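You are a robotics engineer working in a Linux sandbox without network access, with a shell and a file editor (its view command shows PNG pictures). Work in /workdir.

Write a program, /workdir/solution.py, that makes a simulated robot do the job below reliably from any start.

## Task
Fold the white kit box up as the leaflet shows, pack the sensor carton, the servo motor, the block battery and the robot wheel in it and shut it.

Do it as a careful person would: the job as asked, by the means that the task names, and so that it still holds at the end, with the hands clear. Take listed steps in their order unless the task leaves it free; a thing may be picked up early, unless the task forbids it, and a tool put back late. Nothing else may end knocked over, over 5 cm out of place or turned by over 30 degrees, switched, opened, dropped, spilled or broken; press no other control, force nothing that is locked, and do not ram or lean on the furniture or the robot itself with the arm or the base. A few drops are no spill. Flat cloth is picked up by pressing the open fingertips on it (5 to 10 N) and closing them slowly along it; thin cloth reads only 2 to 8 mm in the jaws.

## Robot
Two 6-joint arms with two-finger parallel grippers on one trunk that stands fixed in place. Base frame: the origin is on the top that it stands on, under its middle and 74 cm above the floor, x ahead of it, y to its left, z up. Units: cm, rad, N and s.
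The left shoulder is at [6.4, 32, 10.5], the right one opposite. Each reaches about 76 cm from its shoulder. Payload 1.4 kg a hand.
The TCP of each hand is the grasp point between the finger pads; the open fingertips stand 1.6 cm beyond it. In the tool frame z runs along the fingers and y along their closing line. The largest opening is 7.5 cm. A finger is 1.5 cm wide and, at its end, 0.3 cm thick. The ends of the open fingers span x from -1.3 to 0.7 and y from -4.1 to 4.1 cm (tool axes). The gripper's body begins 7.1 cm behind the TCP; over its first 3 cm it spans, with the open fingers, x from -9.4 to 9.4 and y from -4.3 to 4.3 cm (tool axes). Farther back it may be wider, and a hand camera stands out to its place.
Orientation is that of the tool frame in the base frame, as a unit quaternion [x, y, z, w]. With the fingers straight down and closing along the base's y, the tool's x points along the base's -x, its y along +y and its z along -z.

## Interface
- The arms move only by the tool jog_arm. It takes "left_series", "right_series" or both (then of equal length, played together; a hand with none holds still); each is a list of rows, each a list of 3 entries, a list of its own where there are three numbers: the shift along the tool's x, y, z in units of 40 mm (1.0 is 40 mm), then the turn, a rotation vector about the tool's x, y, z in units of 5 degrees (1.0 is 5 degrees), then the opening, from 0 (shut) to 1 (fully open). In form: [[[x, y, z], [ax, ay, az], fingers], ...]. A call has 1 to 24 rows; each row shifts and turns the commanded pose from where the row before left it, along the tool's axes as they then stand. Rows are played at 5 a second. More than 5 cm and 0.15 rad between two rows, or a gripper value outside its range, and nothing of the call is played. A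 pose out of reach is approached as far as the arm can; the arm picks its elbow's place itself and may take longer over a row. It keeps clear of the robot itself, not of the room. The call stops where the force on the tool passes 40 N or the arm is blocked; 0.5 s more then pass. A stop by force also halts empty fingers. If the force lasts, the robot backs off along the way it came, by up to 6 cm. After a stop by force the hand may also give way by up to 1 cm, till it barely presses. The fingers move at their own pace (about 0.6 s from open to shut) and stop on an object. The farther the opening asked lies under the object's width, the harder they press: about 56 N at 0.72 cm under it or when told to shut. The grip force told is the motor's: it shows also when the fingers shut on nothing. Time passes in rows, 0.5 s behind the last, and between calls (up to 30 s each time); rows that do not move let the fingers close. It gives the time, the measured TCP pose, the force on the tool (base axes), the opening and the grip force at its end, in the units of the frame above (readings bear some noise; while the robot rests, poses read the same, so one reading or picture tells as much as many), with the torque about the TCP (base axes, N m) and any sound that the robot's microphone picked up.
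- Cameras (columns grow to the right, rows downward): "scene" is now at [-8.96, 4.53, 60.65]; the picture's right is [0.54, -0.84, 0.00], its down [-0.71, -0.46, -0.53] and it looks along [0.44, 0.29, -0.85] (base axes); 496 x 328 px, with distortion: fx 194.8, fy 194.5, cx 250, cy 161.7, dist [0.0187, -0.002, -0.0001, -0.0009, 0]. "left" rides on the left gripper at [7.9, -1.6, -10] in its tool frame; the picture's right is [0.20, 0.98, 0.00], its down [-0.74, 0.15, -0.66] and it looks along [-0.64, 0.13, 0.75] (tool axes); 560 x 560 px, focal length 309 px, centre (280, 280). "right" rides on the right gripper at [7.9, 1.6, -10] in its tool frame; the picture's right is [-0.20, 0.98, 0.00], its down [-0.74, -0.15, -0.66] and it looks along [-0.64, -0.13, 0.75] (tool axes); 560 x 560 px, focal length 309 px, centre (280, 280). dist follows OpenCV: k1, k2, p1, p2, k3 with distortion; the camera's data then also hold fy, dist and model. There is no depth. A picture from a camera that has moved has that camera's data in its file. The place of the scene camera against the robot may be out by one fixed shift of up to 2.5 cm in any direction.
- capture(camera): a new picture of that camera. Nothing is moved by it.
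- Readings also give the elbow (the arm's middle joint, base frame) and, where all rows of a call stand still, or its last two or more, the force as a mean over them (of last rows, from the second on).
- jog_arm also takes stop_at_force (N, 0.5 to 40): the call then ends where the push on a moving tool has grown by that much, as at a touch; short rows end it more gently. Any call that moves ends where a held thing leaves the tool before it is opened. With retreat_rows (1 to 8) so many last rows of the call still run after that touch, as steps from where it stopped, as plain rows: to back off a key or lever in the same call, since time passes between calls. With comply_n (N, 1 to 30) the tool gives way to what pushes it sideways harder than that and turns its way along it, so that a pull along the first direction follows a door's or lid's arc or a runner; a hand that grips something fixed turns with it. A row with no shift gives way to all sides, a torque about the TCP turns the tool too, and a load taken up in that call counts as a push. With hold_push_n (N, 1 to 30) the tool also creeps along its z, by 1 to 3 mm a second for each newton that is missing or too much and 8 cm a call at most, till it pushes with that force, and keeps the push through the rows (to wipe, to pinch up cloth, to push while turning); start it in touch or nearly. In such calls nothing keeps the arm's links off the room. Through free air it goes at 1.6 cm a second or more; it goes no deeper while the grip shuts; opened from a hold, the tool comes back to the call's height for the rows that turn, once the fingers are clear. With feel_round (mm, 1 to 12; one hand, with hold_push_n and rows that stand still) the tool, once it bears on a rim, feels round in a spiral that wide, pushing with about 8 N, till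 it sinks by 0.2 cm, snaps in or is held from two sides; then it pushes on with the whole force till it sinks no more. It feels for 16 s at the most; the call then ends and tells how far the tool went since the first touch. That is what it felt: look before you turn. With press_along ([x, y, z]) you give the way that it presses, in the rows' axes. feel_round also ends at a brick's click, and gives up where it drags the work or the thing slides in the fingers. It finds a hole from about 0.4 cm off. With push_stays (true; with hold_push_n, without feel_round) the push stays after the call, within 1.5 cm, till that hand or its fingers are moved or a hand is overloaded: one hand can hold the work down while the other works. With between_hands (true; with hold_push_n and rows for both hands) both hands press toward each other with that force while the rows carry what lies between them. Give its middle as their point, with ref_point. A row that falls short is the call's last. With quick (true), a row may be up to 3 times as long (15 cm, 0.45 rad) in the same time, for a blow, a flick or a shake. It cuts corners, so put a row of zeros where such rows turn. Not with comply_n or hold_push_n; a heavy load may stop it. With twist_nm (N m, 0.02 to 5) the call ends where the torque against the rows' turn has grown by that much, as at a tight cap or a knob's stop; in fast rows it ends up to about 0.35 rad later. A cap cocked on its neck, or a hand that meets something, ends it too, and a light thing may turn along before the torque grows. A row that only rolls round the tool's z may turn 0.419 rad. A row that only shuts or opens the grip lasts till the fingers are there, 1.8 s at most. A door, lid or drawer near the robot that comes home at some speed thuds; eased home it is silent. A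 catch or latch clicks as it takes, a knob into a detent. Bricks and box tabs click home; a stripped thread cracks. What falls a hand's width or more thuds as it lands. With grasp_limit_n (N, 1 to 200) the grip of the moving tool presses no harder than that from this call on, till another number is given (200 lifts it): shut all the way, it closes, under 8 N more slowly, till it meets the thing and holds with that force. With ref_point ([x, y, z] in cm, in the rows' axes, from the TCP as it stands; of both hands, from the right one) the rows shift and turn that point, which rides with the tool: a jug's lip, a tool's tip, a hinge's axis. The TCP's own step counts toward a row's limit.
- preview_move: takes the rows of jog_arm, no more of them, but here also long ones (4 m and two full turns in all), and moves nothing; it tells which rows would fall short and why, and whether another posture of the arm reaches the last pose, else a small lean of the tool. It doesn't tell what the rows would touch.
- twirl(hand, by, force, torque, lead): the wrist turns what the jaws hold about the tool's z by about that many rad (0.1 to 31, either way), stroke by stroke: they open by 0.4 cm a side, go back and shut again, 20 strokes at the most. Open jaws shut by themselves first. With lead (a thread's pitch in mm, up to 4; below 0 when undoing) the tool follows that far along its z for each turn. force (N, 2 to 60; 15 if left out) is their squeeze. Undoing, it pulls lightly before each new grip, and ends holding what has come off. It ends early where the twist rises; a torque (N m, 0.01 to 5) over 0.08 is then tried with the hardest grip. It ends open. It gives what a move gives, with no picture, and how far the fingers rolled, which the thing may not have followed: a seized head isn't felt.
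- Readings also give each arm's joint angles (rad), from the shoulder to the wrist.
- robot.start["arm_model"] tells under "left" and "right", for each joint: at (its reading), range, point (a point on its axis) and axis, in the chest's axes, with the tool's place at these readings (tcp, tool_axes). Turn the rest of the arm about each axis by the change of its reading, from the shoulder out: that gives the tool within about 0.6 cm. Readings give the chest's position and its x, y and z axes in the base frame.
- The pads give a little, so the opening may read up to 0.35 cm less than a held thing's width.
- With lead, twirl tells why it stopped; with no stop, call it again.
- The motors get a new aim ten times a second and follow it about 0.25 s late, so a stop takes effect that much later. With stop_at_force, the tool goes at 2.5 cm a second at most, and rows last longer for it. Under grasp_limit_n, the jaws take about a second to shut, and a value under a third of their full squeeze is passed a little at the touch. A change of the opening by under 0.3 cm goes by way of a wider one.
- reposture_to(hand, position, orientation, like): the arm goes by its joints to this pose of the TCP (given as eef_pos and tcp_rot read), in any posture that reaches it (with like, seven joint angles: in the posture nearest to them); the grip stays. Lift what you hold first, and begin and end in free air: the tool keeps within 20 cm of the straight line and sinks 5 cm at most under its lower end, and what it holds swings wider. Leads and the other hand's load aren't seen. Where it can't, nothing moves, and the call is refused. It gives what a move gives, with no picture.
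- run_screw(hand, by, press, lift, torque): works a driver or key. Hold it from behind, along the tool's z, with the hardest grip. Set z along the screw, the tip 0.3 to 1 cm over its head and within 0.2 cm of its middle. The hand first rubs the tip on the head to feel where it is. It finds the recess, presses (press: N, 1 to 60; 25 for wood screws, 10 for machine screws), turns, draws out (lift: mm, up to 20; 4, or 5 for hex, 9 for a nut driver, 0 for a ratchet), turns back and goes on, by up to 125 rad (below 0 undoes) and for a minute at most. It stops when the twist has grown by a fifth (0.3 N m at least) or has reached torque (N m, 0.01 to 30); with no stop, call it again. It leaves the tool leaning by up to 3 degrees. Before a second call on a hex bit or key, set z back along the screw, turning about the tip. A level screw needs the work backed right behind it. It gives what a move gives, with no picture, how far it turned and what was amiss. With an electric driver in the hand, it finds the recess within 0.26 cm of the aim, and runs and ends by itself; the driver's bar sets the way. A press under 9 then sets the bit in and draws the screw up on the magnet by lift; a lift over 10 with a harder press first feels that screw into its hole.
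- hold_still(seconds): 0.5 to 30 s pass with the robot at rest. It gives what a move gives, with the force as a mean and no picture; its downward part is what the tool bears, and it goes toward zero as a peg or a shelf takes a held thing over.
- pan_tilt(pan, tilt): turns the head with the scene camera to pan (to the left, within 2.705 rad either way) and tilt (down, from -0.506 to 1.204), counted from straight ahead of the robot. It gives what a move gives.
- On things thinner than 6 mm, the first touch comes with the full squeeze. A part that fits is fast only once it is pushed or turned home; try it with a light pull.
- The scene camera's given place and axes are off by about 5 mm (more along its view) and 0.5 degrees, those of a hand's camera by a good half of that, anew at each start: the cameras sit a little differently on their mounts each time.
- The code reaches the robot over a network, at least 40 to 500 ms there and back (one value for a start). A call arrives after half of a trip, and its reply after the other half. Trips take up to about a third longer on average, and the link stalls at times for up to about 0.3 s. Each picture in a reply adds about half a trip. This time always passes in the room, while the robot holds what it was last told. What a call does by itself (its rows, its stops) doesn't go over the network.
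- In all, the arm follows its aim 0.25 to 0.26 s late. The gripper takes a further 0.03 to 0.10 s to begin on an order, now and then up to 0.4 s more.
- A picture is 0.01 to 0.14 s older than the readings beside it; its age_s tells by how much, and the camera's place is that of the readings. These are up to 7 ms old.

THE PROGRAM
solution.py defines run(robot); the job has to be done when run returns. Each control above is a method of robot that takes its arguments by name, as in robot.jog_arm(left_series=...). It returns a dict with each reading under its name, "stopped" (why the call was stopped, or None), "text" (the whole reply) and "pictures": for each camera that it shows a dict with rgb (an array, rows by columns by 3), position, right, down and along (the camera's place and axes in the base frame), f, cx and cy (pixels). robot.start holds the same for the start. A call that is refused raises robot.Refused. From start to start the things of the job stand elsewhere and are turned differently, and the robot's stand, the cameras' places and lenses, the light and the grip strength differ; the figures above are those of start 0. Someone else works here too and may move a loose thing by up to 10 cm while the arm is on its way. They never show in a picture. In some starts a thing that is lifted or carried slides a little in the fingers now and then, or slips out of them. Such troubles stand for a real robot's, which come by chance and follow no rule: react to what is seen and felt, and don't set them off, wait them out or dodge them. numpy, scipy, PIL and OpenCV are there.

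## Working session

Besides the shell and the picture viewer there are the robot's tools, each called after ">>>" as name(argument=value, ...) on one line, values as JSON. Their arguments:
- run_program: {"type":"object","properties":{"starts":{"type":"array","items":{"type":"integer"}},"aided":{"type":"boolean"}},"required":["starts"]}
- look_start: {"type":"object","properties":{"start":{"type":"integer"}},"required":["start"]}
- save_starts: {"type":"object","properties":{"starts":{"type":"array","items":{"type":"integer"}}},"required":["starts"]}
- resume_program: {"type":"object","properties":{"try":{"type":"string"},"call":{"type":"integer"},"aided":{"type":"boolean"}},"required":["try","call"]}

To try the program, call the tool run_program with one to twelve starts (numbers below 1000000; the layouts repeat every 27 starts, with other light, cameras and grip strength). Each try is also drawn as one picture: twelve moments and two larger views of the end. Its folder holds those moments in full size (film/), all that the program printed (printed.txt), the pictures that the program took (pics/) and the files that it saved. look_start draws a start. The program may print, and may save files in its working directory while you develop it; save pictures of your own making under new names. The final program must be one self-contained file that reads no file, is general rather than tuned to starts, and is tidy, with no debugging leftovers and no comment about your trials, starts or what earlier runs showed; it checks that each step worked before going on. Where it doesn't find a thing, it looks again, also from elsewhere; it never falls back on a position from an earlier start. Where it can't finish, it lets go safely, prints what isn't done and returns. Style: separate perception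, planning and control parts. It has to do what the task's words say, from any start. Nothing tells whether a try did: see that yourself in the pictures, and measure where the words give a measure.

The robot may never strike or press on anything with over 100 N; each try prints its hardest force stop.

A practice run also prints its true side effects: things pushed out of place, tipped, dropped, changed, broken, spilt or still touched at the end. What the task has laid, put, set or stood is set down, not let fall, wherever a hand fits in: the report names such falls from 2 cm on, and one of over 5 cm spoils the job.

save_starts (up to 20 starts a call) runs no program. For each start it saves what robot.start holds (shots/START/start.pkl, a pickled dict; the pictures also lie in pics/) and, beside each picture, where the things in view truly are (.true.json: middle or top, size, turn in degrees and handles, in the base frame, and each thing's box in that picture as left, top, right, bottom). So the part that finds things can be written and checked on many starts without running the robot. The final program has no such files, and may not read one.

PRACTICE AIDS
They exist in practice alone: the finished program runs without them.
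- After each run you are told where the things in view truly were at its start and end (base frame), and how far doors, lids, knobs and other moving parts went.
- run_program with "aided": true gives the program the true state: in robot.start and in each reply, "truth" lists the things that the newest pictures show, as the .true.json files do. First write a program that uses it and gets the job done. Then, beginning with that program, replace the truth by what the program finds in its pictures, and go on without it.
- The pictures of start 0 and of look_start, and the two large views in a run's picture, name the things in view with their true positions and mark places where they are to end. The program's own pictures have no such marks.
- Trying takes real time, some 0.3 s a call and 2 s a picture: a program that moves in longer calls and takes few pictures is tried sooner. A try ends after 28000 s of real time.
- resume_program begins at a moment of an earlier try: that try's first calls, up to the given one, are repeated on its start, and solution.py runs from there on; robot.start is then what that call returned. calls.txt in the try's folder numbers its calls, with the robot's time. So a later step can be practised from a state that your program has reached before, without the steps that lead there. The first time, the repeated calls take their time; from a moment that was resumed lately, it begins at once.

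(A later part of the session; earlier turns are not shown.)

```bash
cd /workdir; sed -n 1,94p src/c_plan.py | grep -n "FINGER\|BALLS\|def " | head -30; grep -n "^HALF\|^FINGER\|^WALL\|^CARD\|TIP_Z\b.*=" src/a_geometry.py; cat > /tmp/p2.py <<'E'
exec(open('tools/lib.py').read())
log,S=load('055_start175')
for t,pl,yaw in ((1091,(29.67,-11.33),225),(1123,(29.77,-2.45),223)):
    d=Fake('055_start175',call_at(log,t)-1)
    part=Part('block battery',(*pl,.3),np.radians(yaw)); print(((part.corners()-d.E.origin)@d.E.heading)[::2], ang(d.angles))
    panels=raised_panels([d.angles])
    for hand in HANDS:
        for cost,opt,balls in d.planner.grips(hand,part,[]):
            print(hand,opt,'%.2f'%cost,d.room.box_clearance(*balls,panels))
E
python3 /tmp/p2.py
```

```text
13:    def __init__(self, place, axes, opening, point=None, force=(0, 0, 0)):
19:    def tcp(self):
22:    def but(self, **changes):
25:    def shifted(self, by):
28:    def backed(self, by):
31:    def seen_from(self, origin, heading):
35:def between(a, b, step=1.0, twist=0.1):
44:def through(stops, step=1.0, twist=0.1):
48:def columns(stops):
53:FINGER_BALLS = np.array([(0.1, 0.1, 1.1, 0.5), (0, 0.2, -0.7, 0.6), (-1.8, 0.2, -0.8, 0.6),
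56:HAND_BALLS = np.array([(x, y, -8.4, 2.0) for x in (-7.5, -4.4, -1.2) for y in (-2.8, 2.8)] +
58:TIP_BALLS, BLADE_BALLS = 6, 12
62:def arm_balls(hand, q, opening):
65:    fingers = np.repeat(FINGER_BALLS, 2, 0)
66:    balls = np.vstack([fingers, HAND_BALLS * [1, -SIDE[hand], 1, 1]])
76:PARKED_BALLS = {hand: arm_balls(hand, PARKED, FULL_OPENING) for hand in HANDS}
80:def occupied(centres, radii):
82:    (true, aimed), fingers = centres, 2 * len(FINGER_BALLS)
89:    def __init__(self, corners):
92:    def distance(self, points):
76:TIP_Z = 1.6
155:FINGER_SECTIONS = ((1.6, -0.5, 0.22), (-1.45, -3.8, 0.62), (-3.3, -6.3, 1.45), (-4.4, -9.2, 1.9), (-7.1, -9.4, 2.7))
156:FINGER_FRONT = 0.7
171:CARD = 0.3
172:HALF_WIDTH, HALF_LENGTH, WALL = 8.15, 6.66, 4.69
207:WALLS = ('side', 1), ('side', -1)
[[ 1.53  4.03  0.3 ]
 [ 4.03  4.74  0.3 ]
 [ 2.77 -0.39  0.3 ]
 [ 5.28  0.31  0.3 ]] FW90 WT82 IW97 BW44 FL49 S+91 fe+89 be+87 W+103 S-90 fe-89 be-86 W-104
left (0, -30) 1.06 [-0.62 -0.19  3.  ]
left (90, -15) 0.38 [-0.2   1.24  3.  ]
left (90, -30) 0.75 [0.56 0.97 3.  ]
left (180, 15) 0.43 [-0.71 -0.53  3.  ]
left (180, 30) 0.75 [-1.64 -0.54  3.  ]
right (90, 0) 0.00 [-0.97  0.13  3.  ]
right (90, -15) 0.38 [-0.72 -0.11  3.  ]
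right (90, 15) 0.38 [-0.91 -0.27  3.  ]
right (90, -30) 0.75 [-0.5  -0.31  3.  ]
right (90, 30) 1.03 [-0.75 -0.73  3.  ]
right (180, 0) 0.00 [-0.43  0.04  3.  ]
right (180, -15) 0.38 [-0.28  0.05  3.  ]
right (180, -30) 0.75 [-0.14  0.01  2.54]
right (270, 0) 0.00 [-0.63 -0.6   3.  ]
right (270, -15) 0.38 [-0.56 -0.53  3.  ]
right (270, 15) 0.38 [-0.54 -0.6   3.  ]
right (270, -30) 1.20 [-0.73 -0.32  3.  ]
right (270, 30) 0.75 [-1.28 -0.37  3.  ]
[[ 2.26  3.78  0.3 ]
 [ 4.78  4.41  0.3 ]
 [ 3.37 -0.68  0.3 ]
 [ 5.89 -0.05  0.3 ]] FW90 WT82 IW97 BW44 FL49 S+91 fe+89 be+86 W+103 S-90 fe-89 be-86 W-104
left (0, 0) 0.00 [-0.76 -0.32  3.  ]
left (0, -15) 0.38 [-0.76 -0.37  3.  ]
left (0, 15) 0.57 [-0.69 -0.35  3.  ]
left (0, -30) 0.75 [-1.   -0.43  3.  ]
left (90, -15) 0.38 [-0.55  0.49  3.  ]
left (90, -30) 0.75 [-0.17  0.64  3.  ]
left (180, 0) 0.00 [-0.67 -0.58  3.  ]
left (180, -15) 0.38 [-0.7  -0.62  3.  ]
left (180, 15) 0.38 [-0.93 -0.54  3.  ]
left (180, 30) 0.75 [-1.62 -0.51  3.  ]
right (90, 0) 0.00 [-0.71 -0.4   3.  ]
right (90, -15) 0.38 [-0.67 -0.51  3.  ]
right (90, 15) 0.38 [-0.99 -0.44  3.  ]
right (90, 30) 0.75 [-0.91 -0.57  3.  ]
right (180, 0) 0.30 [0.43 1.18 3.  ]
right (180, -15) 0.38 [0.92 1.25 3.  ]
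right (180, -30) 0.75 [1.09 1.28 3.  ]
right (270, 0) 0.00 [-0.64 -0.46  3.  ]
right (270, -15) 0.38 [-0.99 -0.4   3.  ]
right (270, 15) 0.39 [-0.56 -0.33  3.  ]
right (270, -30) 0.75 [-0.78 -0.53  2.88]
```

```bash
cd /workdir; python3 tools/rolls.py 055 | cut -c1-230; for s in 163 174 176 177 179 181 182 185 186 188; do echo "--- $s: $(grep -E '^== ' runs/055_start$s/out.txt | awk '{print $2}' | sort | uniq -c | awk '{printf "%s%s ",$2,$1}') $(tail -1 runs/055_start$s/out.txt | cut -c1-16)"; grep -E "BLOCKED|force on|refind|STOP|thud" runs/055_start$s/out.txt | cut -c1-140; done
```

```text
055/163 ('28.1', '-13.6', '-148') 1.6 l -1 -2 28 0 | shut  5.7 -2.3 2.2] w0.84 | tops 1 ['4.5 6. 5.8] '] [' 6.3 -2.4 2.9] ']  -> move ('wing', 1
055/174 ('26.9', '-14.0', '-150') 1.3 l 1 -2 28 0 | shut  6.8 -2.1 1.3] w0.83 | tops 1 ['7.7 5.1 5.4] '] [' 6.2 -2. 2.2] ']  -> EdgeLift ('wing
055/175 ('27.2', '5.3', '-22') 1.4 r 1 3.5 28 0 | shut 6.4 3.4 1.6] w0.80 | tops 1 [' 4.4 -3.2 5.9] '] ['6.1 3.8 2.3] ']  -> EdgeLift ('wing
055/176 ('26.5', '8.3', '-20') 1.4 r 1 3.5 28 0 | shut [] | tops 0 [] [] BL -> FrontRoll front
055/176 ('27.3', '11.2', '-18') 1.4 r 1 3.5 28 15 | shut 6. 3.5 2.4] w0.99 | tops 1 [' 4.6 -5.1 5.3] '] ['6.2 3.5 2.5] ']  -> EdgeLift flap t
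055/177 ('30.3', '7.2', '-31') 1.9 r 1 2 28 0 | shut 6.3 2. 2.5] w0.85 | tops 1 [' 4.6 -3.6 5.6] '] ['6.2 1.8 2.6] ']  -> EdgeLift ('wing
055/179 ('31.2', '-7.2', '-160') 1.6 l -1 -2 28 0 | shut  6.4 -1.9 2. ] w0.81 | tops 1 ['4.5 6.3 5.3] '] [' 6.2 -1.9 2.4] ']  -> EdgeLift ('wing
055/181 ('30.5', '7.5', '-31') 1.9 r 1 2 28 0 | shut 5.6 2. 2. ] w0.85 | tops 1 [' 4.5 -3.6 5.6] '] ['6.2 2.1 1.6] ']  -> FrontRoll front
055/181 ('29.5', '6.1', '-31') 1.3 r 1 2 40 0 | shut 6.3 2.1 1.7] w0.82 | tops 3 [' 4.6 -3.5 5.1] '] ['6.2 2. 3.3] ']  -> EdgeLift ('wing
055/182 ('29.6', '-7.1', '-147') 1.9 l -1 -3.5 28 0 | shut [] | tops 0 [] [] BL -> FrontRoll front
055/182 ('33.0', '-13.0', '-152') 1.7 l -1 0 28 0 | shut 6.5 0.1 1. ] w3.33 | tops 0 [] []  -> FrontRoll front
055/182 ('32.6', '-11.8', '-151') 1.9 l -1 0 40 0 | shut  6.3 -0.1 0.9] w0.82 | tops 1 ['4.5 6.2 6.1] '] [' 6.2 -0.7 1.7] ']  -> EdgeLift ('wing
055/184 ('31.0', '-21.9', '-129') 0.8 l 1 -3.5 28 -15 | shut  5.7 -3.4 1.7] w0.82 | tops 1 ['7.7 4.9 5.8] '] [' 6.2 -3.9 1.5] ']  -> EdgeLift ('wing
055/185 ('29.9', '-13.9', '-130') 1.7 l 1 -2 28 -15 | shut  6.5 -2.1 1.8] w0.82 | tops 1 ['4.5 4.4 5.5] '] [' 6.2 -2. 2. ] ']  -> EdgeLift ('wing
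055/186 ('27.4', '-16.7', '-152') 1.2 l -1 0 28 0 | shut 6.4 0.2 1.3] w0.80 | tops 1 ['4.6 6.7 5.7] '] [' 6.1 -0.4 2.5] ']  -> move ('wing', 1
055/188 ('28.9', '-13.3', '-148') 1.7 l -1 0 28 0 | shut  6.5 -0.2 1.8] w0.82 | tops 1 ['4.6 6.2 5.3] '] [' 6.2 -0.1 2.8] ']  -> move ('wing', 1
--- 163: EarFold4 EdgeLift8 FrontRoll1 LidLift1 LidShut1 LidSwing1 Overbend6 Square2 move6 pack4  end     t1189 BW
  ! call 128 jog_arm row 2 (left hand): the force on the tool passed its limit at 40  [[0.7, -1.0, -0.7], [-0.2, -0.8, 0.7]]
BLOCKED stopped in row 2 (left hand): the force on the tool passed its limit at 40 N (th t223  box [24.2, -3.9, 0.2] 131.0 t0
--- 174: EarFold5 EdgeLift9 FrontRoll1 LidLift1 LidShut1 LidSwing1 Overbend5 Square2 move6 pack4  end     t1583  e
BLOCKED the arm does not reach there t584 
--- 176: EarFold4 EdgeLift10 FrontRoll2 LidLift1 LidShut1 LidSwing1 Overbend5 Square2 move6 pack6  end     t1452 S-
BLOCKED stopped in row 2 (right hand): the arm was blocked (hand on something outside);  t610 FW=72 WT=10 IW=97 fe+=87 fe-=88 box [26.8, 9.5
BLOCKED the arm does not reach there t813 
BLOCKED the sensor carton is not between the fingers t1108 
--- 177: EarFold4 EdgeLift11 FrontRoll1 LidLift1 LidShut1 LidSwing1 Overbend5 Square2 move5 pack5  end     t1244  e
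BLOCKED the sensor carton is not between the fingers t1008 
  ! call 700 jog_arm row 7 (right hand): the force on the tool passed its limit at 40 [[0.2, 0.1, 0.1], [-0.8, 0.4, 0.1]]
BLOCKED stopped in row 7 (right hand): the force on the tool passed its limit at 40 N (t t1210 LID=95 FL=85 box [26.8, 12.1, 0.2] 150.0 t0
--- 179: EarFold4 EdgeLift10 FrontRoll1 LidLift1 LidShut1 LidSwing1 Overbend6 Square2 move6 pack4  end     t1286 S+
--- 181: EarFold4 EdgeLift12 FrontRoll3 LidLift2 LidShut1 LidSwing3 Overbend6 Square2 move6 pack5  end     t1675 BW
BLOCKED the box has moved t700  box [29.5, 6.1, 0.1] -31.0 t0
BLOCKED the servo motor is not between the fingers t1392 
--- 182: EarFold4 EdgeLift6 FrontRoll3 LidLift1 LidShut1 LidSwing1 Overbend6 Square2 move5 pack4  end     t1419  e
BLOCKED stopped in row 2 (left hand): the arm was blocked (hand on something outside); t t577 FW=91 WT=12 IW=64 S-=80 fe-=93 fe+=93 box [30.
  ! call 314 jog_arm row 2 (left hand): the force on the tool passed its limit at 40  [[-2.6, 1.6, 1.5], [1.5, 0.9, 0.5]]
--- 185: EarFold4 EdgeLift13 FrontRoll1 LidLift1 LidShut1 LidSwing1 Overbend6 Square2 move6 pack4  end     t1487 BW
--- 186: EarFold4 EdgeLift7 FrontRoll1 LidLift1 LidShut1 LidSwing1 Overbend5 Square2 move7 pack5  end     t1250 BW
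--- 188: EarFold4 EdgeLift8 FrontRoll1 LidLift1 LidShut1 LidSwing1 Overbend5 Square2 move5 pack4  end     t1364  e
```

```bash
cd /workdir; tools/o.sh 055 163 190 260; echo; tools/o.sh 055 177 990 1030; tools/o.sh 055 177 1180 1250; echo; tools/o.sh 055 176 1085 1135; echo; tools/o.sh 055 181 1375 1420; echo; tools/o.sh 055 182 555 660
```

```text
ready t196 [0.8 r S- 1 -30] 
slid t208 [-10.7 -1.4 12.8] F[-2 -0 4.] box [24.2, -4.0] 131.0 t0 est [24.2 -4.2 39.6]
== Overbend ('side', 1) t208 
ready t220 [2.4 l 0 28 12] hold [-4 0.] lean 30 box [24.2, -4.0] 131.0
 ! call 128 jog_arm row 2 (left hand): the force on the tool passed its limit at 40 [[0.7, -1.0, -0.7], [-0.2, -0.8, 0.7]]
BLOCKED stopped in row 2 (left hand): the force on the tool passed its limit at 40 N (th t223 box [24.2, -3.9] 131.0
== Overbend ('side', 1) t231 
ready t245 [2.4 l 180 28 12] hold [4 0.] lean 30 

see servo motor [19.15 68.42] 183 0.94 t997 
== pack sensor carton t997 
see sensor carton [20.28 59.68] 11 0.97 t1001 
ready t1005 [1.1 l 90 0 90] 
taken t1008 [39.2 28.1 2.1] F[-1 2 -9.] w4.06 
BLOCKED the sensor carton is not between the fingers t1008 
see sensor carton [22.07 61.92] 193 0.98 t1019 
== pack sensor carton t1019 
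see sensor carton [22.12 61.84] 194 0.98 t1022 
ready t1028 [0.8 l 270 0 270] 
taken t1030 [41 28.5 0.8] F[0 0 -3.] w5.27 
bent t1180 [-4.7 0.1 4.9] F[-0 -0 -2.] w7.50 BW=90 LID=63
backing t1186 [-4.8 0.1 4.7] F[-2 -0 -1.] w5.93 LID=67 box [26.6, 11.8] 150.0
free t1195 [-5.3 0 4.9] F[-4 -2 3.] w5.94 BW=86 LID=74 box [26.6, 11.7] 150.0
at flap t1199 [10 -0 5.5] F[0 0 -3.] 
tuck -0.74 0.89 t1204 [-4.8 -0.2 5.7] F[6 -1 -3.] w5.88 BW=88 LID=59 FL=112 box [26.8, 12.1] 150.0
tuck t1204 [4.7 0.1 5.9] F[-6 0 1.] 
tuck 0.84 -0.29 t1207 [-4.4 -0.1 4.6] F[7 0 -17.] w5.90 LID=76 FL=100 box [26.8, 12.2] 150.0
tuck t1207 [5.8 0.1 5.2] F[-9 0 3.] 
 ! call 700 jog_arm row 7 (right hand): the force on the tool passed its limit at 40 [[0.2, 0.1], [-0.8, 0.4, 0.1]]
BLOCKED stopped in row 7 (right hand): the force on the tool passed its limit at 40 N (t t1210 LID=95 FL=85 box [26.8, 12.1] 150.0
end t1244 est [26.2 12.2 61 ]

see sensor carton [17.85 48.27] 92 0.98 t1097 
== pack sensor carton t1097 
see sensor carton [18.29 48.34] 92 0.71 t1099 
ready t1105 [0.4 l 270 -15 90] 
taken t1108 [-57.2 25.1 2.2] F[1 2 -13.] w4.01 
BLOCKED the sensor carton is not between the fingers t1108 
see sensor carton [16.73 51.39] 88 0.97 t1121 
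== pack sensor carton t1121 
see sensor carton [17.05 51.3 ] 88 0.69 t1125 
ready t1130 [-0.8 l 270 -15 90] 
taken t1132 [-59.9 24.5 1.9] F[-1 2 -13.] w5.20 

see servo motor [12.42 -55.47] 180 0.87 t1382 
ready t1388 [0.6 r 0 0 90] 
taken t1392 [-66.8 -24.3 2.2] F[1 -0 -9.] w2.69 
BLOCKED the servo motor is not between the fingers t1392 
see servo motor [13.19 -60.57] 176 0.96 t1407 LID=4
== pack servo motor t1407 
see servo motor [13.31 -60.45] 175 0.95 t1409 
ready t1415 [0.6 r 180 0 270] 
taken t1419 [-68.6 -25.8 0.6] F[-0 0 -1.] w3.57 

ready t556 [1.9 l -1 -3.5 28 0] hold [-4 0.] lean 42 box [29.6, -7.1] -147.0
 ! call 283 jog_arm row 2 (left hand): the arm was blocked (hand on something outsid [[-1.0, 0.4, 0.4], [-0.1, -1.1, 1.4]]
BLOCKED stopped in row 2 (left hand): the arm was blocked (hand on something outside); t t577 FW=91 WT=12 IW=64 S-=80 fe-=93 fe+=93 box [30.3, -8.3] -
== FrontRoll front wall t584 FW=53 WT=6 IW=37 fe-=90 fe+=90 box [33.0, -13.0] -152.0
ready t608 [1.7 l -1 0 28 0] hold [-4 0.] lean 42 box [33.0, -13.0] -152.0
 ! call 314 jog_arm row 2 (left hand): the force on the tool passed its limit at 40 [[-2.6, 1.6, 1.5], [1.5, 0.9, 0.5]]
bent t637 [6.4 0.1 0.6] F[0 -1 0.] w3.36 FW=86 WT=2 IW=132 BW=2 S-=90 fe-=89 S+=90 fe+=89 box [32.6, -11.8, 0.4] -151.0 t2
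shut t639 [6.5 0.1 1 ] F[1 -1 2.] w3.33 BW=4 box [32.6, -11.8, 0.6] -151.0 t4
left t644 [6.7 7.7 15.7] F[0 -0 1.] FW=53 IW=74 BW=0 S-=80 S+=81 box [32.6, -11.8] -151.0
== FrontRoll front wall t644 
ready t654 [1.9 l -1 0 40 0] hold [-4 0.] lean 42 WT=10
 ! call 334 jog_arm row 2 (left hand): the held thing left the tool; the commanded p [[-1.0, 2.0, 1.5], [0.1, 0.3, 0.4]]
```

```bash
cd /workdir; tools/o.sh 055 176 1130 1200; cat > /tmp/p3.py <<'E'
exec(open('tools/lib.py').read())
log,S=load('055_start163'); show(log,S,range(123,131))
log,S=load('055_start177'); show(log,S,range(697,703))
log,S=load('055_start182'); show(log,S,range(268,286));  show(log,S,range(298,317))
E
python3 /tmp/p3.py | cut -c1-330; cat src/d_control.py
```

```text
ready t1130 [-0.8 l 270 -15 90] 
taken t1132 [-59.9 24.5 1.9] F[-1 2 -13.] w5.20 
down t1147 [2.3 -3.2 1.8] F[1 -0 -8.] w5.20 box [25.0, -11.7] 31.0
== pack servo motor t1150 box [25.0, -11.7] 31.0
goal [26 0 300.02] 0.0 t1150 
ready t1164 [1.5 r S+ 1 0] 
slid t1174 [-5.9 -0.3 12.3] F[0 0 1.] box [24.7, 0.2] 31.0 t0 est [25.8 0 -59.3]
== pack servo motor t1174 
see servo motor [9.67 48.65] 263 0.94 t1181 
ready t1186 [1.0 l 90 0 270] 
taken t1188 [-50.1 10.8 0.8] F[-0 0 -2.] w5.34 
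123 jog t214.5  r n5 tip[-4.23  0.01  0.12] F[-1. -0. 21.] w0.00 g41  
124 jog t217.1  l n10 tip[-0.09 15.42  7.07] F[ 2. -1.  3.] w0.00 g45  
125 capture {'camera': 'left'}
126 jog t219.2  l n6 tip[-0.04 14.46  0.3 ] F[-1.  0.  3.] w0.00 g44  
127 jog t220.1  l n1 tip[-0.16 14.6   0.28] F[ 2. -3.  0.] w0.00 g45  
128 jog t221.1  l n3 tip[-0.08 13.95  0.42] F[-0. -1. -1.] w0.00 g0 r n0 tip[-3.78  0.39  0.6 ] F[-1. -0.  1.] w0.00 g41  stopped in row 2 (left hand): the force on the tool passed its limit at 40 N (the readings are from after the stop); the commanded pose is now the measured one
129 rep t221.9  l n0 tip[-0.1  13.94  0.43] F[-0.  1. -0.] w0.00 g0 r n0 tip[-3.77  0.2   0.52] F[-0. -1.  0.] w0.00 g42  
130 rep t222.7  l n0 tip[-0.1  13.94  0.43] F[-0.  0.  0.] w0.00 g0 r n0 tip[-3.78  0.23  0.54] F[-0. -0. -1.] w0.00 g42  
697 jog t1200.2  l n3 tip[8.29 0.04 5.39] F[ 1. -3.  1.] w0.02 g40  
698 jog t1203.9  l n15 tip[4.67 0.08 5.88] F[ 8. -1.  0.] w0.02 g40 r n15 tip[-4.83 -0.16  5.69] F[-5.  0.  5.] w5.88 g0  
699 jog t1206.9  l n12 tip[5.85 0.05 5.18] F[10.  0. -4.] w0.02 g40 r n12 tip[-4.41 -0.09  4.56] F[-12.  -0.  16.] w5.90 g0  
700 jog t1208.9  l n10 tip[5.71 0.08 5.09] F[ 0. -0.  0.] w0.02 g41 r n10 tip[-4.18  0.05  3.65] F[-0.  1.  0.] w5.90 g0  stopped in row 7 (right hand): the force on the tool passed its limit at 40 N (the readings are from after the stop); the commanded pose is now the measured one
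701 rep t1209.7  l n0 tip[5.7  0.08 5.09] F[-0. -0. -0.] w0.02 g40 r n0 tip[-4.18  0.03  3.64] F[-0.  1. -1.] w5.90 g0  
702 rep t1210.5  l n0 tip[5.7  0.08 5.09] F[-1.  0. -0.] w0.02 g40 r n0 tip[-4.17  0.13  3.67] F[ 1. -0. -0.] w5.90 g0  
268 jog t548.5  r n6 tip[-4.07  0.13  0.21] F[-1. -0. 23.] w0.01 g43  
269 jog t551.0  l n8 tip[17.41 -3.86  7.04] F[-2. -2.  2.] w0.01 g43  
270 capture {'camera': 'left'}
271 jog t553.8  l n6 tip[17.56 -3.69  0.08] F[1. 0. 2.] w0.01 g44  
272 jog t554.8  l n1 tip[17.48 -4.1   0.24] F[-0.  1.  0.] w0.01 g43  
273 jog t555.9  l n1 tip[17.49 -4.    0.27] F[ 0.  0. -0.] w0.01 g43  
274 jog t557.1  l n2 tip[16.6  -3.01  0.08] F[ 9. -2.  6.] w0.01 g43  
275 jog t563.3  l n24 tip[ 5.35 -3.41  6.23] F[1. 0. 4.] w3.97 g0  
276 jog t564.9  l n1 tip[ 5.05 -3.49  5.98] F[3. 1. 6.] w3.71 g1  
277 jog t566.6  l n2 tip[ 4.84 -3.41  5.57] F[ 3. -0. 12.] w3.57 g1  
278 jog t568.1  l n2 tip[ 4.79 -3.55  5.52] F[ 3.  0. 15.] w3.53 g0  
279 jog t569.4  l n2 tip[ 5.08 -3.73  5.45] F[-0.  0. 18.] w3.54 g0  
280 jog t570.6  l n2 tip[ 5.36 -3.62  5.18] F[ 0.  1. 19.] w3.53 g0  
281 jog t571.9  l n2 tip[ 5.66 -3.76  4.84] F[-2.  0. 19.] w3.49 g0  
282 jog t573.1  l n2 tip[ 5.55 -3.69  4.93] F[ 2.  0. 18.] w3.49 g0  
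283 jog t574.9  l n2 tip[ 4.08 -3.42  5.15] F[1. 1. 0.] w3.55 g1 r n0 tip[-3.67  0.13  0.77] F[-1.  1.  1.] w0.01 g43  stopped in row 2 (left hand): the arm was blocked (hand on something outside); the commanded pose is now the measured one
284 rep t576.0  l n0 tip[ 3.92 -3.32  5.31] F[2. 1. 3.] w3.54 g0 r n0 tip[-3.84  0.16  0.68] F[-0.  0.  1.] w0.01 g43  
285 rep t577.0  l n0 tip[ 3.93 -3.35  5.32] F[1. 1. 1.] w3.54 g0 r n0 tip[-3.81  0.19  0.8 ] F[ 1.  0. -1.] w0.01 g44  
298 jog t605.4  l n1 tip[13.49  1.12  5.93] F[ 2.  1. -1.] w3.52 g0  
299 jog t606.4  l n1 tip[13.47  1.06  5.96] F[-5. -2.  2.] w3.52 g0  
300 jog t607.6  l n1 tip[13.72  1.12  5.97] F[-3.  0. -0.] w3.52 g0  
301 jog t608.8  l n2 tip[11.85  1.2   5.62] F[ 5.  2. -1.] w3.52 g0  
302 jog t612.1  l n12 tip[5.76 0.56 4.88] F[7. 3. 3.] w3.69 g0  
303 jog t613.4  l n2 tip[5.5  0.51 4.58] F[8. 2. 7.] w3.52 g0  
304 jog t615.1  l n2 tip[5.45 0.43 4.47] F[ 7.  3. 10.] w3.71 g0  
305 jog t616.9  l n2 tip[5.41 0.33 4.38] F[ 5.  4. 11.] w3.75 g1  
306 jog t618.7  l n2 tip[5.35 0.28 4.3 ] F[ 4.  3. 12.] w3.71 g1  
307 jog t620.4  l n2 tip[5.45 0.24 4.16] F[ 3.  4. 14.] w3.86 g2  
308 jog t621.7  l n2 tip[5.51 0.23 4.06] F[ 5.  4. 16.] w3.84 g2  
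309 jog t623.5  l n2 tip[5.48 0.21 3.96] F[ 3.  3. 16.] w3.79 g2  
310 jog t625.2  l n2 tip[5.45 0.19 4.02] F[ 4.  3. 17.] w3.63 g2  
311 jog t626.5  l n2 tip[5.46 0.17 3.89] F[ 6.  3. 20.] w3.65 g2  
312 jog t628.3  l n2 tip[5.43 0.15 3.75] F[ 4.  3. 20.] w3.67 g2  
313 jog t630.0  l n2 tip[5.39 0.18 3.66] F[ 4.  2. 20.] w3.41 g2  
314 jog t631.2  l n2 tip[ 5.82 -0.01  0.72] F[3. 2. 2.] w5.32 g1 r n0 tip[-3.59 -0.02  0.96] F[ 0. -2.  0.] w0.01 g43  stopped in row 2 (left hand): the force on the tool passed its limit at 40 N (the readings are from after the stop); the commanded pose is now the measured one
315 rep t632.2  l n0 tip[6.03 0.05 0.72] F[-3. -1.  1.] w4.17 g23 r n0 tip[-3.64 -0.04  0.92] F[-1.  0.  4.] w0.01 g43  
316 rep t633.8  l n0 tip[6.16 0.07 0.65] F[2. 1. 0.] w4.02 g10 r n0 tip[-3.25 -0.09  1.38] F[-0.  0.  2.] w0.01 g43  


# ======================================================================================================
# Control
# ======================================================================================================

class Blocked(Exception):
    pass


class OutOfReach(Blocked):
    pass


class Arms:
    """Drives both arms to true poses, making up for the give and the friction of their joints."""

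    def __init__(self, robot, estimate):
        self.robot, self.estimate, self.reading, self.clicks = robot, estimate, robot.start, 0
        self.aim, self.carrying, self.adrift = {hand: self.joints(hand) for hand in HANDS}, {}, set(HANDS)
        self.goal, self.trail = dict(self.aim), {hand: [q] for hand, q in self.aim.items()}
        self.lead = {hand: np.zeros(6) for hand in HANDS}
        self.opening = {hand: min(self.width(hand), FULL_OPENING) for hand in HANDS}

    def read_pose(self, hand):
        return np.array(self.reading[hand + '_eef_pos']), Rotation.from_quat(self.reading[hand + '_tcp_rot']).as_matrix()

    def joints(self, hand):
        return inverse(hand, *self.read_pose(hand))[0]

    def width(self, hand):
        return float(self.reading[hand + '_gripper_width'])

    def pose(self, hand):
        return self.estimate.true_pose(hand, self.joints(hand))

    def push(self, hand, at):
        """The force that the hand exerts at a place, give or take the joints' friction."""
        J = jacobian(hand, self.joints(hand), at)[:3] / 100
        weights = 1 / (JOINT_LAG * JOINT_STIFFNESS)
        torques = (self.aim[hand] - self.joints(hand)) * JOINT_STIFFNESS
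        return np.linalg.lstsq(J.T * weights[:, None], torques * weights, rcond=None)[0]

    def lag_and_give(self, hand, stop):
        """How far the hand is short of a stop, and how far the stop's force deflects it."""
        (p, R), J = self.pose(hand), jacobian(hand, self.joints(hand), stop.place)[:3]
        return stop.place - p - R @ stop.point, J @ (J.T @ stop.force / 100 / JOINT_STIFFNESS)

    def aims_for(self, hand, stops):
        aims = []
        for stop in stops:
            q = within_limits(hand, self.estimate.joints_for(hand, stop.tcp, stop.axes))
            self.lead[hand] = np.clip(self.lead[hand] + 3 * (q - self.goal[hand]), -JOINT_LAG, JOINT_LAG)
            self.goal[hand] = q
            self.trail[hand].append(q)
            load = jacobian(hand, q, stop.place)[:3].T @ stop.force / 100
            aims.append((q + self.lead[hand] + load / JOINT_STIFFNESS, stop.opening))
        return aims

    def follow(self, paths, grip_limit=None):
        """Plays a path of stops, five a second, for one hand or for both together."""
        self.play({hand: self.aims_for(hand, stops) for hand, stops in paths.items()}, grip_limit)

    def travel(self, hand, waypoints, opening):
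        """Goes through free air by way of these joint angles."""
        self.lead[hand] = np.clip(3 * (waypoints[-1] - ([self.goal[hand]] + waypoints)[-2]), -JOINT_LAG, JOINT_LAG)
        self.goal[hand], self.trail[hand] = waypoints[-1], [self.goal[hand], *waypoints]
        self.play({hand: [(q, opening) for q in waypoints[:-1] + [waypoints[-1] + self.lead[hand]]]})
        self.anchor(hand)

    def anchor(self, hand):
        """Rows go from the last commanded pose, which a stop leaves unknown; this sets it to the aim outright."""
        if hand in self.adrift:
            p, R = forward(hand, self.aim[hand])
            with contextlib.suppress(self.robot.Refused):
                self.reading = self.robot.reposture_to(hand=hand, position=p.tolist(), orientation=Rotation.from_matrix(R).as_quat().tolist(),
                                                       like=self.reading[hand + '_joint angles'])
                self.adrift.remove(hand)
                if self.reading['stopped']:
                    self.lose_aims()

    def lose_aims(self):
        self.aim, self.adrift = {hand: self.joints(hand) for hand in HANDS}, set(HANDS)

    def retrace(self, hand):
        """Goes back along the way that the arm has come since it was last in free air."""
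        trail = self.trail[hand]
        way = trail[np.linalg.norm(np.array(trail) - self.joints(hand), axis=1).argmin()::-1]
        self.travel(hand, way[:-2] + way[-2:][:1], self.opening[hand])

    def settle(self, hand, tolerance=0.12):
        """Works off what the joints' friction has left between the hand and its last stop."""
        for _ in range(3):
            error = self.goal[hand] - self.joints(hand)
            each = jacobian(hand, self.goal[hand], forward(hand, self.goal[hand])[0])[:3] * error
            if np.linalg.norm(each.sum(1)) < tolerance:
                return
            pulling = self.aim[hand] - self.joints(hand)
            lead = np.where(pulling * error > 0, np.clip(pulling, -1.5 * JOINT_LAG, 1.5 * JOINT_LAG), 0)
            lead = np.sign(error) * np.maximum(abs(lead), JOINT_LAG)
            self.lead[hand] = np.where(np.linalg.norm(each, axis=0) > tolerance / 3, lead, self.aim[hand] - self.goal[hand])
            self.play({hand: [(self.goal[hand] + self.lead[hand], self.opening[hand])]})

    def rows_for(self, hand, aims):
        poses = [forward(hand, q) for q in [self.aim[hand]] + [q for q, _ in aims]]
        return [[((b - a) @ R / 4).tolist(), (to_rotvec(R.T @ S) / np.radians(5)).tolist(), float(np.clip(opening / FULL_OPENING, 0, 1))]
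                for (a, R), (b, S), (_, opening) in zip(poses, poses[1:], aims)]

    def play(self, aims, grip_limit=None):
        count = max(map(len, aims.values()))
        last, fine = dict(self.aim), {hand: [] for hand in aims}
        for i in range(count):
            step = {hand: path[min(i, len(path) - 1)] for hand, path in aims.items()}
            step = {hand: (within_limits(hand, q), opening) for hand, (q, opening) in step.items()}
            n = max(rows_needed(hand, last[hand], q) for hand, (q, _) in step.items())
            for hand, (q, opening) in step.items():
                fine[hand] += [(last[hand] + (q - last[hand]) * (k + 1) / n, opening) for k in range(n)]
                last[hand] = q
        for i in range(0, max(map(len, fine.values())), 24):
            part = {hand: path[i:i + 24] for hand, path in fine.items()}
            options = {hand + '_series': self.rows_for(hand, path) for hand, path in part.items()}
            if grip_limit is not None:
                options['grasp_limit_n'] = grip_limit
            try:
                self.reading = self.robot.jog_arm(**options)
            except self.robot.Refused as refusal:
                self.goal.update({hand: self.joints(hand) for hand in part})
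                raise Blocked(str(refusal)) from refusal
            self.clicks += str(self.reading.get('heard')).count('click')
            stopped, short = self.reading['stopped'], re.search(r'out of reach.*?row (\d+).*?short by ([\d.]+) cm and ([\d.]+) rad', self.reading['text'])
            for hand, path in part.items():
                self.aim[hand], self.opening[hand] = self.got_to(hand, path, *map(float, short.groups())) if short else path[-1]
            held = {hand: [(self.aim[hand], self.opening[hand])] for hand in HANDS}
            if stopped:
                self.lose_aims()
            slipped = re.search(r'row (\d+).*left the tool', stopped or '')
            if slipped and not self.carrying:
                return self.play({**held, **{hand: path[i + int(slipped[1]) - 1:] for hand, path in fine.items()}})
            if short and not stopped and float(short[2]) < 0.3:
                self.adrift.update(part)
                rest = {hand: path[i + int(short[1]):] for hand, path in fine.items()}
                return self.play(rest) if any(rest.values()) else None
            if slipped:
                self.carrying.clear()
            if stopped or short:
                for hand in HANDS if stopped else part:
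                    self.goal[hand] = self.joints(hand)
                    self.adrift.add(hand)
                    self.anchor(hand)
                raise Blocked(stopped) if stopped else OutOfReach('the arm does not reach there')

    def got_to(self, hand, path, row, distance, angle):
        """The aim and the opening that are left when a call ends at a row that falls short by so much."""
        before, (q, opening) = ([self.aim[hand]] + [q for q, _ in path])[int(row) - 1], path[int(row) - 1]
        (a, R), (b, S) = forward(hand, before), forward(hand, q)
        missing = (distance + 15 * angle) / (np.linalg.norm(b - a) + 15 * np.linalg.norm(to_rotvec(R.T @ S)) + 1e-6)
        return q + min(missing, 1) * (before - q), opening

    def wait(self, seconds):
        self.reading = self.robot.hold_still(seconds=seconds)
        self.clicks += str(self.reading.get('heard')).count('click')


def rows_needed(hand, a, b):
    for n in itertools.count(1):
        p, R = forward(hand, np.linspace(a, b, n + 1))
        cosines = (np.einsum('nij,nij->n', R[1:], R[:-1]) - 1) / 2
        if np.linalg.norm(np.diff(p, axis=0), axis=1).max() < 4.5 and cosines.min() > np.cos(0.145):
            return n
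```

```bash
cd /workdir; cat > /tmp/e1.py <<'E'
exec(open('tools/ed.py').read())
S='src/c_shapes.py'; J='src/e_job.py'; P='src/c_zplanner.py'
sub(S,"""        self.backed, self.still = [self.anchor + self.SPAN * self.out], {**angles, **dict.fromkeys(pressed, 0)}
        free = 3.5 if name in WALLS or name == 'flap' else 1.6
""","""        self.still, free = {**angles, **dict.fromkeys(pressed, 0)}, 3.5 if name in WALLS or name == 'flap' else 1.6
        self.backed = [self.anchor + by for by in (self.SPAN * self.out, free * np.cross(Z, self.out), free * np.cross(self.out, Z))]
""")
sub(S,"""    The box is best held down at `near`, and best placed with `middle` between the arms and `facing` away from the robot.
""","""    The box is best held down at `near`, and best placed with `middle` between the arms and `facing` away from the robot.
    The table has to lie under the places in `backed`.
""")
sub(P,"""        self.footing = room.table_margin(self.placed(PANELS['bottom'].outline @ np.eye(2, 3))).min(-1)
""","""        self.footing = room.table_margin(self.placed(self.FOOTING)).min(-1)
""")
sub(P,"""    SWEET_SPOT = np.array([26, 0])
""","""    SWEET_SPOT = np.array([26, 0])
    FOOTING = np.vstack([PANELS['bottom'].outline @ np.eye(2, 3), -8 * X])  # the open lid draws the box's weight backward
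""")
sub(S,"""        self.options = [(cost + 0.3 * abs(level(yaw + by)[1]), (yaw, lean, by)) for cost, (yaw, lean), _ in grips for by in turns]
""","""        crowding = 1.3 if part.slot[0] < 0 else 0.3  # fingers that open toward the front push what lies there
        self.options = [(cost + crowding * abs(level(yaw + by)[1]), (yaw, lean, by)) for cost, (yaw, lean), _ in grips for by in turns]
""")
sub(S,"""

# The folds before packing""","""

class Nudge(Task):
    \"\"\"The shut fingertips press on a part that lies amiss in the box, and draw it to its place.\"\"\"

    touching, slack = TIP_BALLS, 0.6
    options = [(np.linalg.norm(lean) / 40, (yaw, lean)) for yaw in range(0, 360, 45) for lean in leans((-18, 0, 18), (-18, 0, 18), X)]

    def __init__(self, angles, part, spot):
        super().__init__(angles, part.name)
        self.near, self.way = np.r_[spot[:2], CARD + part.size[2]], np.r_[part.slot - spot[:2], 0]

    def legs(self, yaw, lean):
        top = Stop(self.near, hanging(level(yaw), lean), 0.0)
        drawing, there = top.but(force=2 * unit(self.way) - 5 * Z), top.shifted(self.way)
        return [[from_above(top, 7), top.shifted(Z)], through([top.shifted(Z), top, top.but(force=-5 * Z), drawing, drawing.shifted(self.way)], 0.3),
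                [there, there.shifted(Z), from_above(there, 7)]]


# The folds before packing""")
sub(S,"""    def packed(self, origin, heading):
        \"\"\"Whether it lies in the box, clear of where the wings and the flap go.\"\"\"
""","""    def leeway(self, origin, heading):
        \"\"\"How far it lies inside the box, clear of where the wings and the flap go.\"\"\"
""")
sub(S,"""        return -6.6 < u.min() and u.max() < 5.2 and abs(v).max() < 7.3
""","""        return min(u.min() + 6.6, 5.2 - u.max(), 7.3 - abs(v).max())
""")
sub(J,"""        self.parts = {name: part for name, part in self.parts.items() if not part.packed(self.estimate.origin, self.estimate.heading)}
        self.packed = set(PARTS) - set(self.parts)
        return not self.parts
""","""        self.parts = {name: part for name, part in self.parts.items() if not self.stowed(part)}
        self.packed = set(PARTS) - set(self.parts)
        return not self.parts

    def stowed(self, part):
        return part.leeway(self.estimate.origin, self.estimate.heading) > -0.3 * self.tries[Nudge, part.name]

    def nudge(self, part, spot):
        task, self.parts = Nudge(self.angles, part, spot), {}
        self.tries[Nudge, part.name] += 1
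        self.make_room([task])
        self.bend(task)
""")
sub(J,"""        if part.packed(self.estimate.origin, self.estimate.heading) and np.linalg.norm(self.on_table(part.slot) - part.place) < 1.2:
            return self.packed.add(self.parts.pop(name).name)
""","""        spot = self.room.in_box_frame(part.place)
        if abs(spot[0]) < HALF_LENGTH and abs(spot[1]) < HALF_WIDTH:
            del self.parts[name]
            if not self.stowed(part) or np.linalg.norm(spot[:2] - part.slot) > 1.2:
                self.nudge(part, spot)
            return self.packed.add(name)
""")
sub(J,"""    def on_table(self, spot):
        return self.estimate.origin + self.estimate.heading @ [*spot, CARD]

""","")
sub(J,"""        self.note('ready', hand)
        shut = grip.but(""","""        self.note('ready', hand)
        if self.sag(hand, grip) < -0.9 and self.tries[Pack, part.name] < 2:
            self.tries[Pack, part.name] += 1
            raise Blocked(f'the fingers do not get down beside the {part.name}')
        shut = grip.but(""")
E
python3 /tmp/e1.py; grep -n "on_table\|\.packed(" src/*.py; cat tools/dry.py; grep -h "^taken" runs/05[2345]*/out.txt | sed -E 's/\[ +/[/; s/ +/ /g' | awk '{print $5}' | tr -d ']' | sort -n | uniq -c | tr '\n' ';'
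```

```text
# the whole plan with ideal outcomes and no physics: finds planning dead ends
import sys; sys.path.insert(0,'/workdir/tools')
from lib import *
import traceback
ROOMS=pickle.load(open('/workdir/tools/rooms.pkl','rb'))
class FakeArms(Arms):
    forced=None
    def joints(s,h): return s.goal[h] if hasattr(s,'goal') else Arms.joints(s,h)
    def width(s,h): return s.forced if s.forced else s.opening[h] if hasattr(s,'opening') else 7.5
    def play(s,aims,grip_limit=None):
        for h,p in aims.items(): s.aim[h],s.opening[h]=p[-1]
    def settle(s,*a): pass
    def wait(s,t): pass
    def anchor(s,h): pass
class Dry(Job):
    def __init__(s,layout,seed):
        s.R=R=ROOMS[layout]; robot=type('R',(),dict(start=dict(R['start'],time=0)))(); Job.__init__(s,robot); s.arms=FakeArms(robot,s.estimate); s.out=[]; s.rng=np.random.default_rng(seed); s.t0=time.process_time()
        s.estimate.x[:36]=np.r_[Estimate.ARM_SPREAD,Estimate.ARM_SPREAD]*s.rng.normal(size=36); s.estimate.covariance*=.02
    def scan_room(s):
        R=s.R; s.room.furnish(R['edges'],R['kinds']); s.estimate.place_box(R['box'],.1,.01); s.place_tray(R['tray']); L=R['leaflet']; s.room.solids['leaflet']=Solid(L+unit(L-L.mean(0)))
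    def calibrate(s,h): pass
    def check_tray(s,v): pass
    def views_of(s,*a): pass
    def look(s,h):
        s.estimate.angle_spread={k:v and .7 for k,v in s.estimate.angle_spread.items()}; return True
    def steer(s,h,stops,*a): s.follow(h,stops); return stops[-1]
    def lean_on(s,*a): pass
    def roll_front(s,task):
        s.arms.forced=.8
        try: Job.roll_front(s,task)
        finally: s.arms.forced=None
    def latch_front(s,h,p,t):
        Job.latch_front(s,h,p,t); s.arms.clicks+=2
    def tuck_flap(s,*a): Job.tuck_flap(s,*a); return True
    def hand_view(s,h): return None
    def see_part(s,v,n):
        if n in s.packed: return s.on_table(PARTS[n][1]),s.estimate.x[38]+np.pi/2
        c,y=s.R['parts'].get(n,(s.R['tray'],0)); return np.array([*c[:2],.4]),np.radians(y)
    def overlook(s,*a): Job.overlook(s,*a); return True
    def take(s,h,p,o):
        s.arms.forced=p.across(o[0])-.1
        try: return Job.take(s,h,p,o)
        finally: s.arms.forced=None
    def note(s,tag,hand=None):
        if tag.startswith('=='): w=tag.split(); s.out.append(w[1][:5]+':'+''.join(x.strip("(',)")[:2] for x in w[2:]))
        elif tag=='ready' and s.choice: s.out[-1]+='[%.1f]'%s.choice[0]
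        elif tag.startswith('goal'): s.out.append('\n   >'+' '.join(tag[5:].replace('. ',' ').split()))
        elif tag.startswith('BLOCK'): s.out.append('\n   !!'+tag[8:])
        if time.process_time()-s.t0>700: raise Failed('cpu')
def one(a):
    d=Dry(*a)
    try: d.carry_out()
    except Exception: d.out.append(traceback.format_exc(limit=-3))
    print('L%d/%d cpu %.0f moves %d: %s'%(*a,time.process_time()-d.t0,sum(o.startswith('\n   >') for o in d.out),' '.join(d.out)),flush=True)
if __name__=='__main__':
    import multiprocessing as mp
    seed=int(sys.argv[2]); mp.Pool(int(sys.argv[1])).map(one,[(int(l),seed) for l in sys.argv[3:]] or [(l,seed) for l in sorted(ROOMS)],1)
      1 0.4;      6 0.5;     25 0.6;     26 0.7;     14 0.8;      4 0.9;      4 1.;      1 1.1;      1 1.9;      1 2.1;      2 2.2;      1 4.6;      3 4.7;      2 4.8;      1 4.9;      1 5.1;
```

```bash
cd /workdir; sed -i 's/self.sag(hand, grip) < -0.9/self.sag(hand, grip) < -0.8/' src/e_job.py; sed -i "s/return s.on_table(PARTS\[n\]\[1\]),/return s.estimate.origin+s.estimate.heading@(np.r_[PARTS[n][1],.3]+1.8*X*(n=='block battery' and not s.tries[Nudge,n])),/" tools/dry.py; grep -l "rooms.pkl" tools/* /tmp/*.py; time python3 tools/dry.py 2 1 22 9 25 3 2>&1 | cut -c1-260
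```

```text
tools/dry.py
tools/rooms.py
/tmp/v.py
Not done: fold the box up, pack the parts, shut the lid (the side is out of reach).
L9/1 cpu 17 moves 7: move:si1 
   >None 0.6 EdgeL:si1[-0.6] Overb:si1[1.8] move:si-1 
   >[ 12 -16 70.01] 0.0[-0.2] 
   !!the hands do not reach it move:si-1 
   >[ 14 -12 130.01] 0.3[0.3][0.2] 
   !!the hands do not reach it move:si-1 
   >[ 14 -16 160.01] 0.7 
   !!the hands do not reach it move:si-1 
   >[ 18 -16 140.01] 1.0 
   !!the hands do not reach it move:si-1 
   >None 2.1 move:si-1 
   >None 2.8
L25/1 cpu 54 moves 5: EdgeL:si1[0.1] Overb:si1[1.5] move:si-1 
   >[ 14 -10 30.] 0.0[0.7][1.5] EdgeL:si-1[1.0] Overb:si-1[2.2] EdgeL:inwa[0.6] EarFo:frea1[0.9] move:frea-1 
   >[ 26 -14 170.01] 0.0[0.8] EarFo:frea-1[2.1] EarFo:baea1[2.3] move:baea-1 
   >[ 20 -6 120.01] 0.0[1.4] EarFo:baea-1[1.3] Front:frwa[1.1] EdgeL:wi1[0.7] move:wi1 
   >[ 16 10 100.01] 0.0[-0.1] Overb:wi1[1.1] EdgeL:wi-1[0.4] Overb:wi-1[1.3] EdgeL:fl[1.0] Overb:fl[2.5] LidLi:bawa[1.5] move:bawa 
   >[ 26 -16 300.02] 0.0[-0.1][1.5][-0.0] LidSw:bawa[1.7] pack:seca[-0.1] pack:semo[-1.1] pack:blba[0.0] pack:rowh[0.6] pack:blba[1.5] LidSh:li[1.5]
L22/1 cpu 90 moves 11: EdgeL:si1[0.9] EdgeL:si-1[0.9] Overb:si-1[2.2] move:si1 
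   >[ 30 -16 200.01] 0.0[0.8][1.5] Overb:si1[2.3] move:inwa 
   >[ 26 -30 310.02] 0.0[0.7] move:inwa 
   >[ 26 -34 50.] 0.0[0.8] EdgeL:inwa[0.6] EarFo:baea-1[2.0] move:frea1 
   >[ 28 -30 240.02] 0.0[-0.2] EarFo:frea1[2.2] move:frea-1 
   >[ 32 -18 0.] 0.0[1.5] EarFo:frea-1[2.2] EarFo:baea1[1.8] move:frwa 
   >[ 28 -22 140.01] 0.6[1.5] Front:frwa[0.6] move:wi1 
   >[ 16 -14 170.01] 0.0[0.9] EdgeL:wi1[1.5] Overb:wi1[2.4] EdgeL:wi-1[1.5] Overb:wi-1[2.5] move:fl 
   >[ 26 -34 250.02] 0.0[-0.1] EdgeL:fl[1.3] Overb:fl[2.6] move:bawa 
   >[ 30 -12 100.01] 0.0[1.1] LidLi:bawa[2.2] move:bawa 
   >[ 28 -28 240.02] 0.0[1.1] LidSw:bawa[1.5] pack:seca[1.1] pack:semo[0.4] pack:blba[1.4] pack:rowh[0.7] pack:blba[1.5] move:li 
   >[ 26 -26 290.02] 0.0[1.5] LidSh:li[1.4]
L3/1 cpu 102 moves 13: EdgeL:si1[0.5] EdgeL:si-1[0.4] move:si1 
   >None 0.7 move:si1 
   >None 1.4 move:si1 
   >None 2.1 Overb:si-1[-0.6] move:si1 
   >[ 22 -18 30.] 2.1[1.1] Overb:si1[1.5] move:inwa 
   >[ 20 -10 350.03] 0.0[1.1] EdgeL:inwa[1.0] EarFo:frea1[2.2] EarFo:frea-1[1.6] move:baea1 
   >[ 30 -10 190.01] 0.0[-0.2][1.5] EarFo:baea1[2.3] EarFo:baea-1[1.8] move:frwa 
   >[ 28 -20 140.01] 0.3[1.5] Front:frwa[0.9] move:wi1 
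   >[ 14 -16 140.01] 0.0[1.5] EdgeL:wi1[0.8] Overb:wi1[1.3] EdgeL:wi-1[1.5] Overb:wi-1[2.1] move:fl 
   >[ 22 -34 240.02] 0.0[1.5][1.1] EdgeL:fl[0.8] Overb:fl[2.5] move:bawa 
   >[ 22 -10 90.01] 0.0[0.7][1.5] LidLi:bawa[2.1] move:bawa 
   >[ 26 -26 280.02] 0.0[1.1][1.1] LidSw:bawa[2.0] pack:seca[1.0] pack:semo[0.4] pack:blba 
   >[ 28 -10 20.] 0.0[1.5][1.3] pack:blba[1.1] pack:rowh[0.7] pack:blba[1.5] move:li 
   >[ 22 -14 250.02] 0.0[-0.1] LidSh:li[1.6]
real	2m59.152s
user	4m15.859s
sys	0m8.470s
```

```bash
cd /workdir; cat /tmp/v.py | head -40; ls -d runs/*_start{9,36,63,90,117,144,171} 2>/dev/null; python3 - <<'E'
import pickle,numpy as np
np.set_printoptions(precision=2,suppress=True)
R=pickle.load(open('tools/rooms.pkl','rb'))[9]
for k in ('edges','kinds','box','tray','leaflet'): print(k,R[k])
E
```

```text
import sys; sys.path.insert(0,'tools'); from lib import *
R=pickle.load(open('tools/rooms.pkl','rb'))
for l in (3,9): r=R[l]; print(l,r['edges'].round(2).tolist(),r['kinds'],r['box']*[1,1,57.3],r['tray'],r['leaflet'].mean(0),r['parts'])
runs/044_start36
runs/054_start144
edges [[ 0.71 -0.71 43.5 ]
 [-0.71  0.71 34.5 ]
 [ 0.71  0.71 63.5 ]
 [-0.71 -0.71 57.5 ]]
kinds ['wall', 'floor', 'bench', 'wall']
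box [ 14.47 -12.95   0.19]
tray [34.89  5.89  1.12]
leaflet [[-27.57  -7.04   0.  ]
 [ -9.58  30.91   0.  ]
 [-18.3   35.04  26.5 ]
 [-36.29  -2.91  26.5 ]
 [-45.01   1.23   0.  ]
 [-27.02  39.18   0.  ]]
```

```bash
cd /workdir; tools/o.sh 054 144 | head -70; python3 -c "
from PIL import Image
import glob
fs=sorted(glob.glob('runs/054_start144/film/*'))
ims=[Image.open(f).convert('RGB') for f in (fs[0],fs[5],fs[8],fs[-1])]
W=Image.new('RGB',(1280,800))
for i,im in enumerate(ims): W.paste(im,(640*(i%2),400*(i//2)))
W.save('/tmp/v2.png')"
```

```text
room [64 58 36 42.] box [14.71 -13.83 10.73] 0.68 tray [35.58 4.67] 0.72 leaflet [-22.02 13.55] 0.47 t0 
== EdgeLift ('side', 1) t63 box [15.2, -13.0] 101.0
ready t69 [0.4 r 1 0 -3.5] 
lifted t78 [2.9 8.5 1.2] F[1 -6 -18.] w5.14 [2.9 10.8 2.3] [3 6.2 0 ] g0 S+=4 box [15.2, -13.1] 101.0
left t83 [2.4 4.3 10.1] F[1 -2 3.] box [15.3, -13.3] 101.0
== EdgeLift ('side', 1) t83 
ready t88 [0.4 r 1 5 -3.5] 
lifted t98 [3 9.2 1.1] F[2 -6 -18.] w5.45 [3 11.7 2.2] [3.1 6.7 0.1] g4 S+=38
left t102 [7 8.7 10.1] F[0 -0 -0.] S+=13 box [15.2, -13.4] 101.0
== Overbend ('side', 1) t102 
ready t116 [1.6 l 180 8 30] hold [2 -5.] lean 30 
held t159 [-0.8 12.6 0.2] F[-3 -14 -5.] box [14.7, -14.2] 106.0
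left t164 [5.3 8.3 13.6] F[1 1 1.] S+=16
== Overbend ('side', 1) t164 
ready t183 [1.3 l 180 18 30] hold [2 0.] lean 30 box [14.7, -14.1] 106.0
held t225 [0.3 12.4 0.1] F[-4 -14 -12.] S+=11 box [14.7, -14.7] 109.0
left t231 [1.8 10.8 14 ] F[1 1 1.] S+=16 box [14.6, -14.7] 109.0
== move ('side', 1) t231 
goal None 0.0 0 t231 
== move ('side', 1) t231 
goal None 0.0 0 t231 
== move ('side', 1) t231 
goal None 0.0 0 t231 
== move ('side', 1) t231 
goal None 0.0 0 t231 
== move ('side', 1) t231 
goal None 0.0 0 t231 
== move ('side', 1) t231 
goal None 0.0 0 t231 
Not done: fold the box up, pack the parts, shut the lid (the side is out of reach).
end t254 box [14.6, -14.6] 109.0 t0 est [13.5 -14.7 17.6]
```

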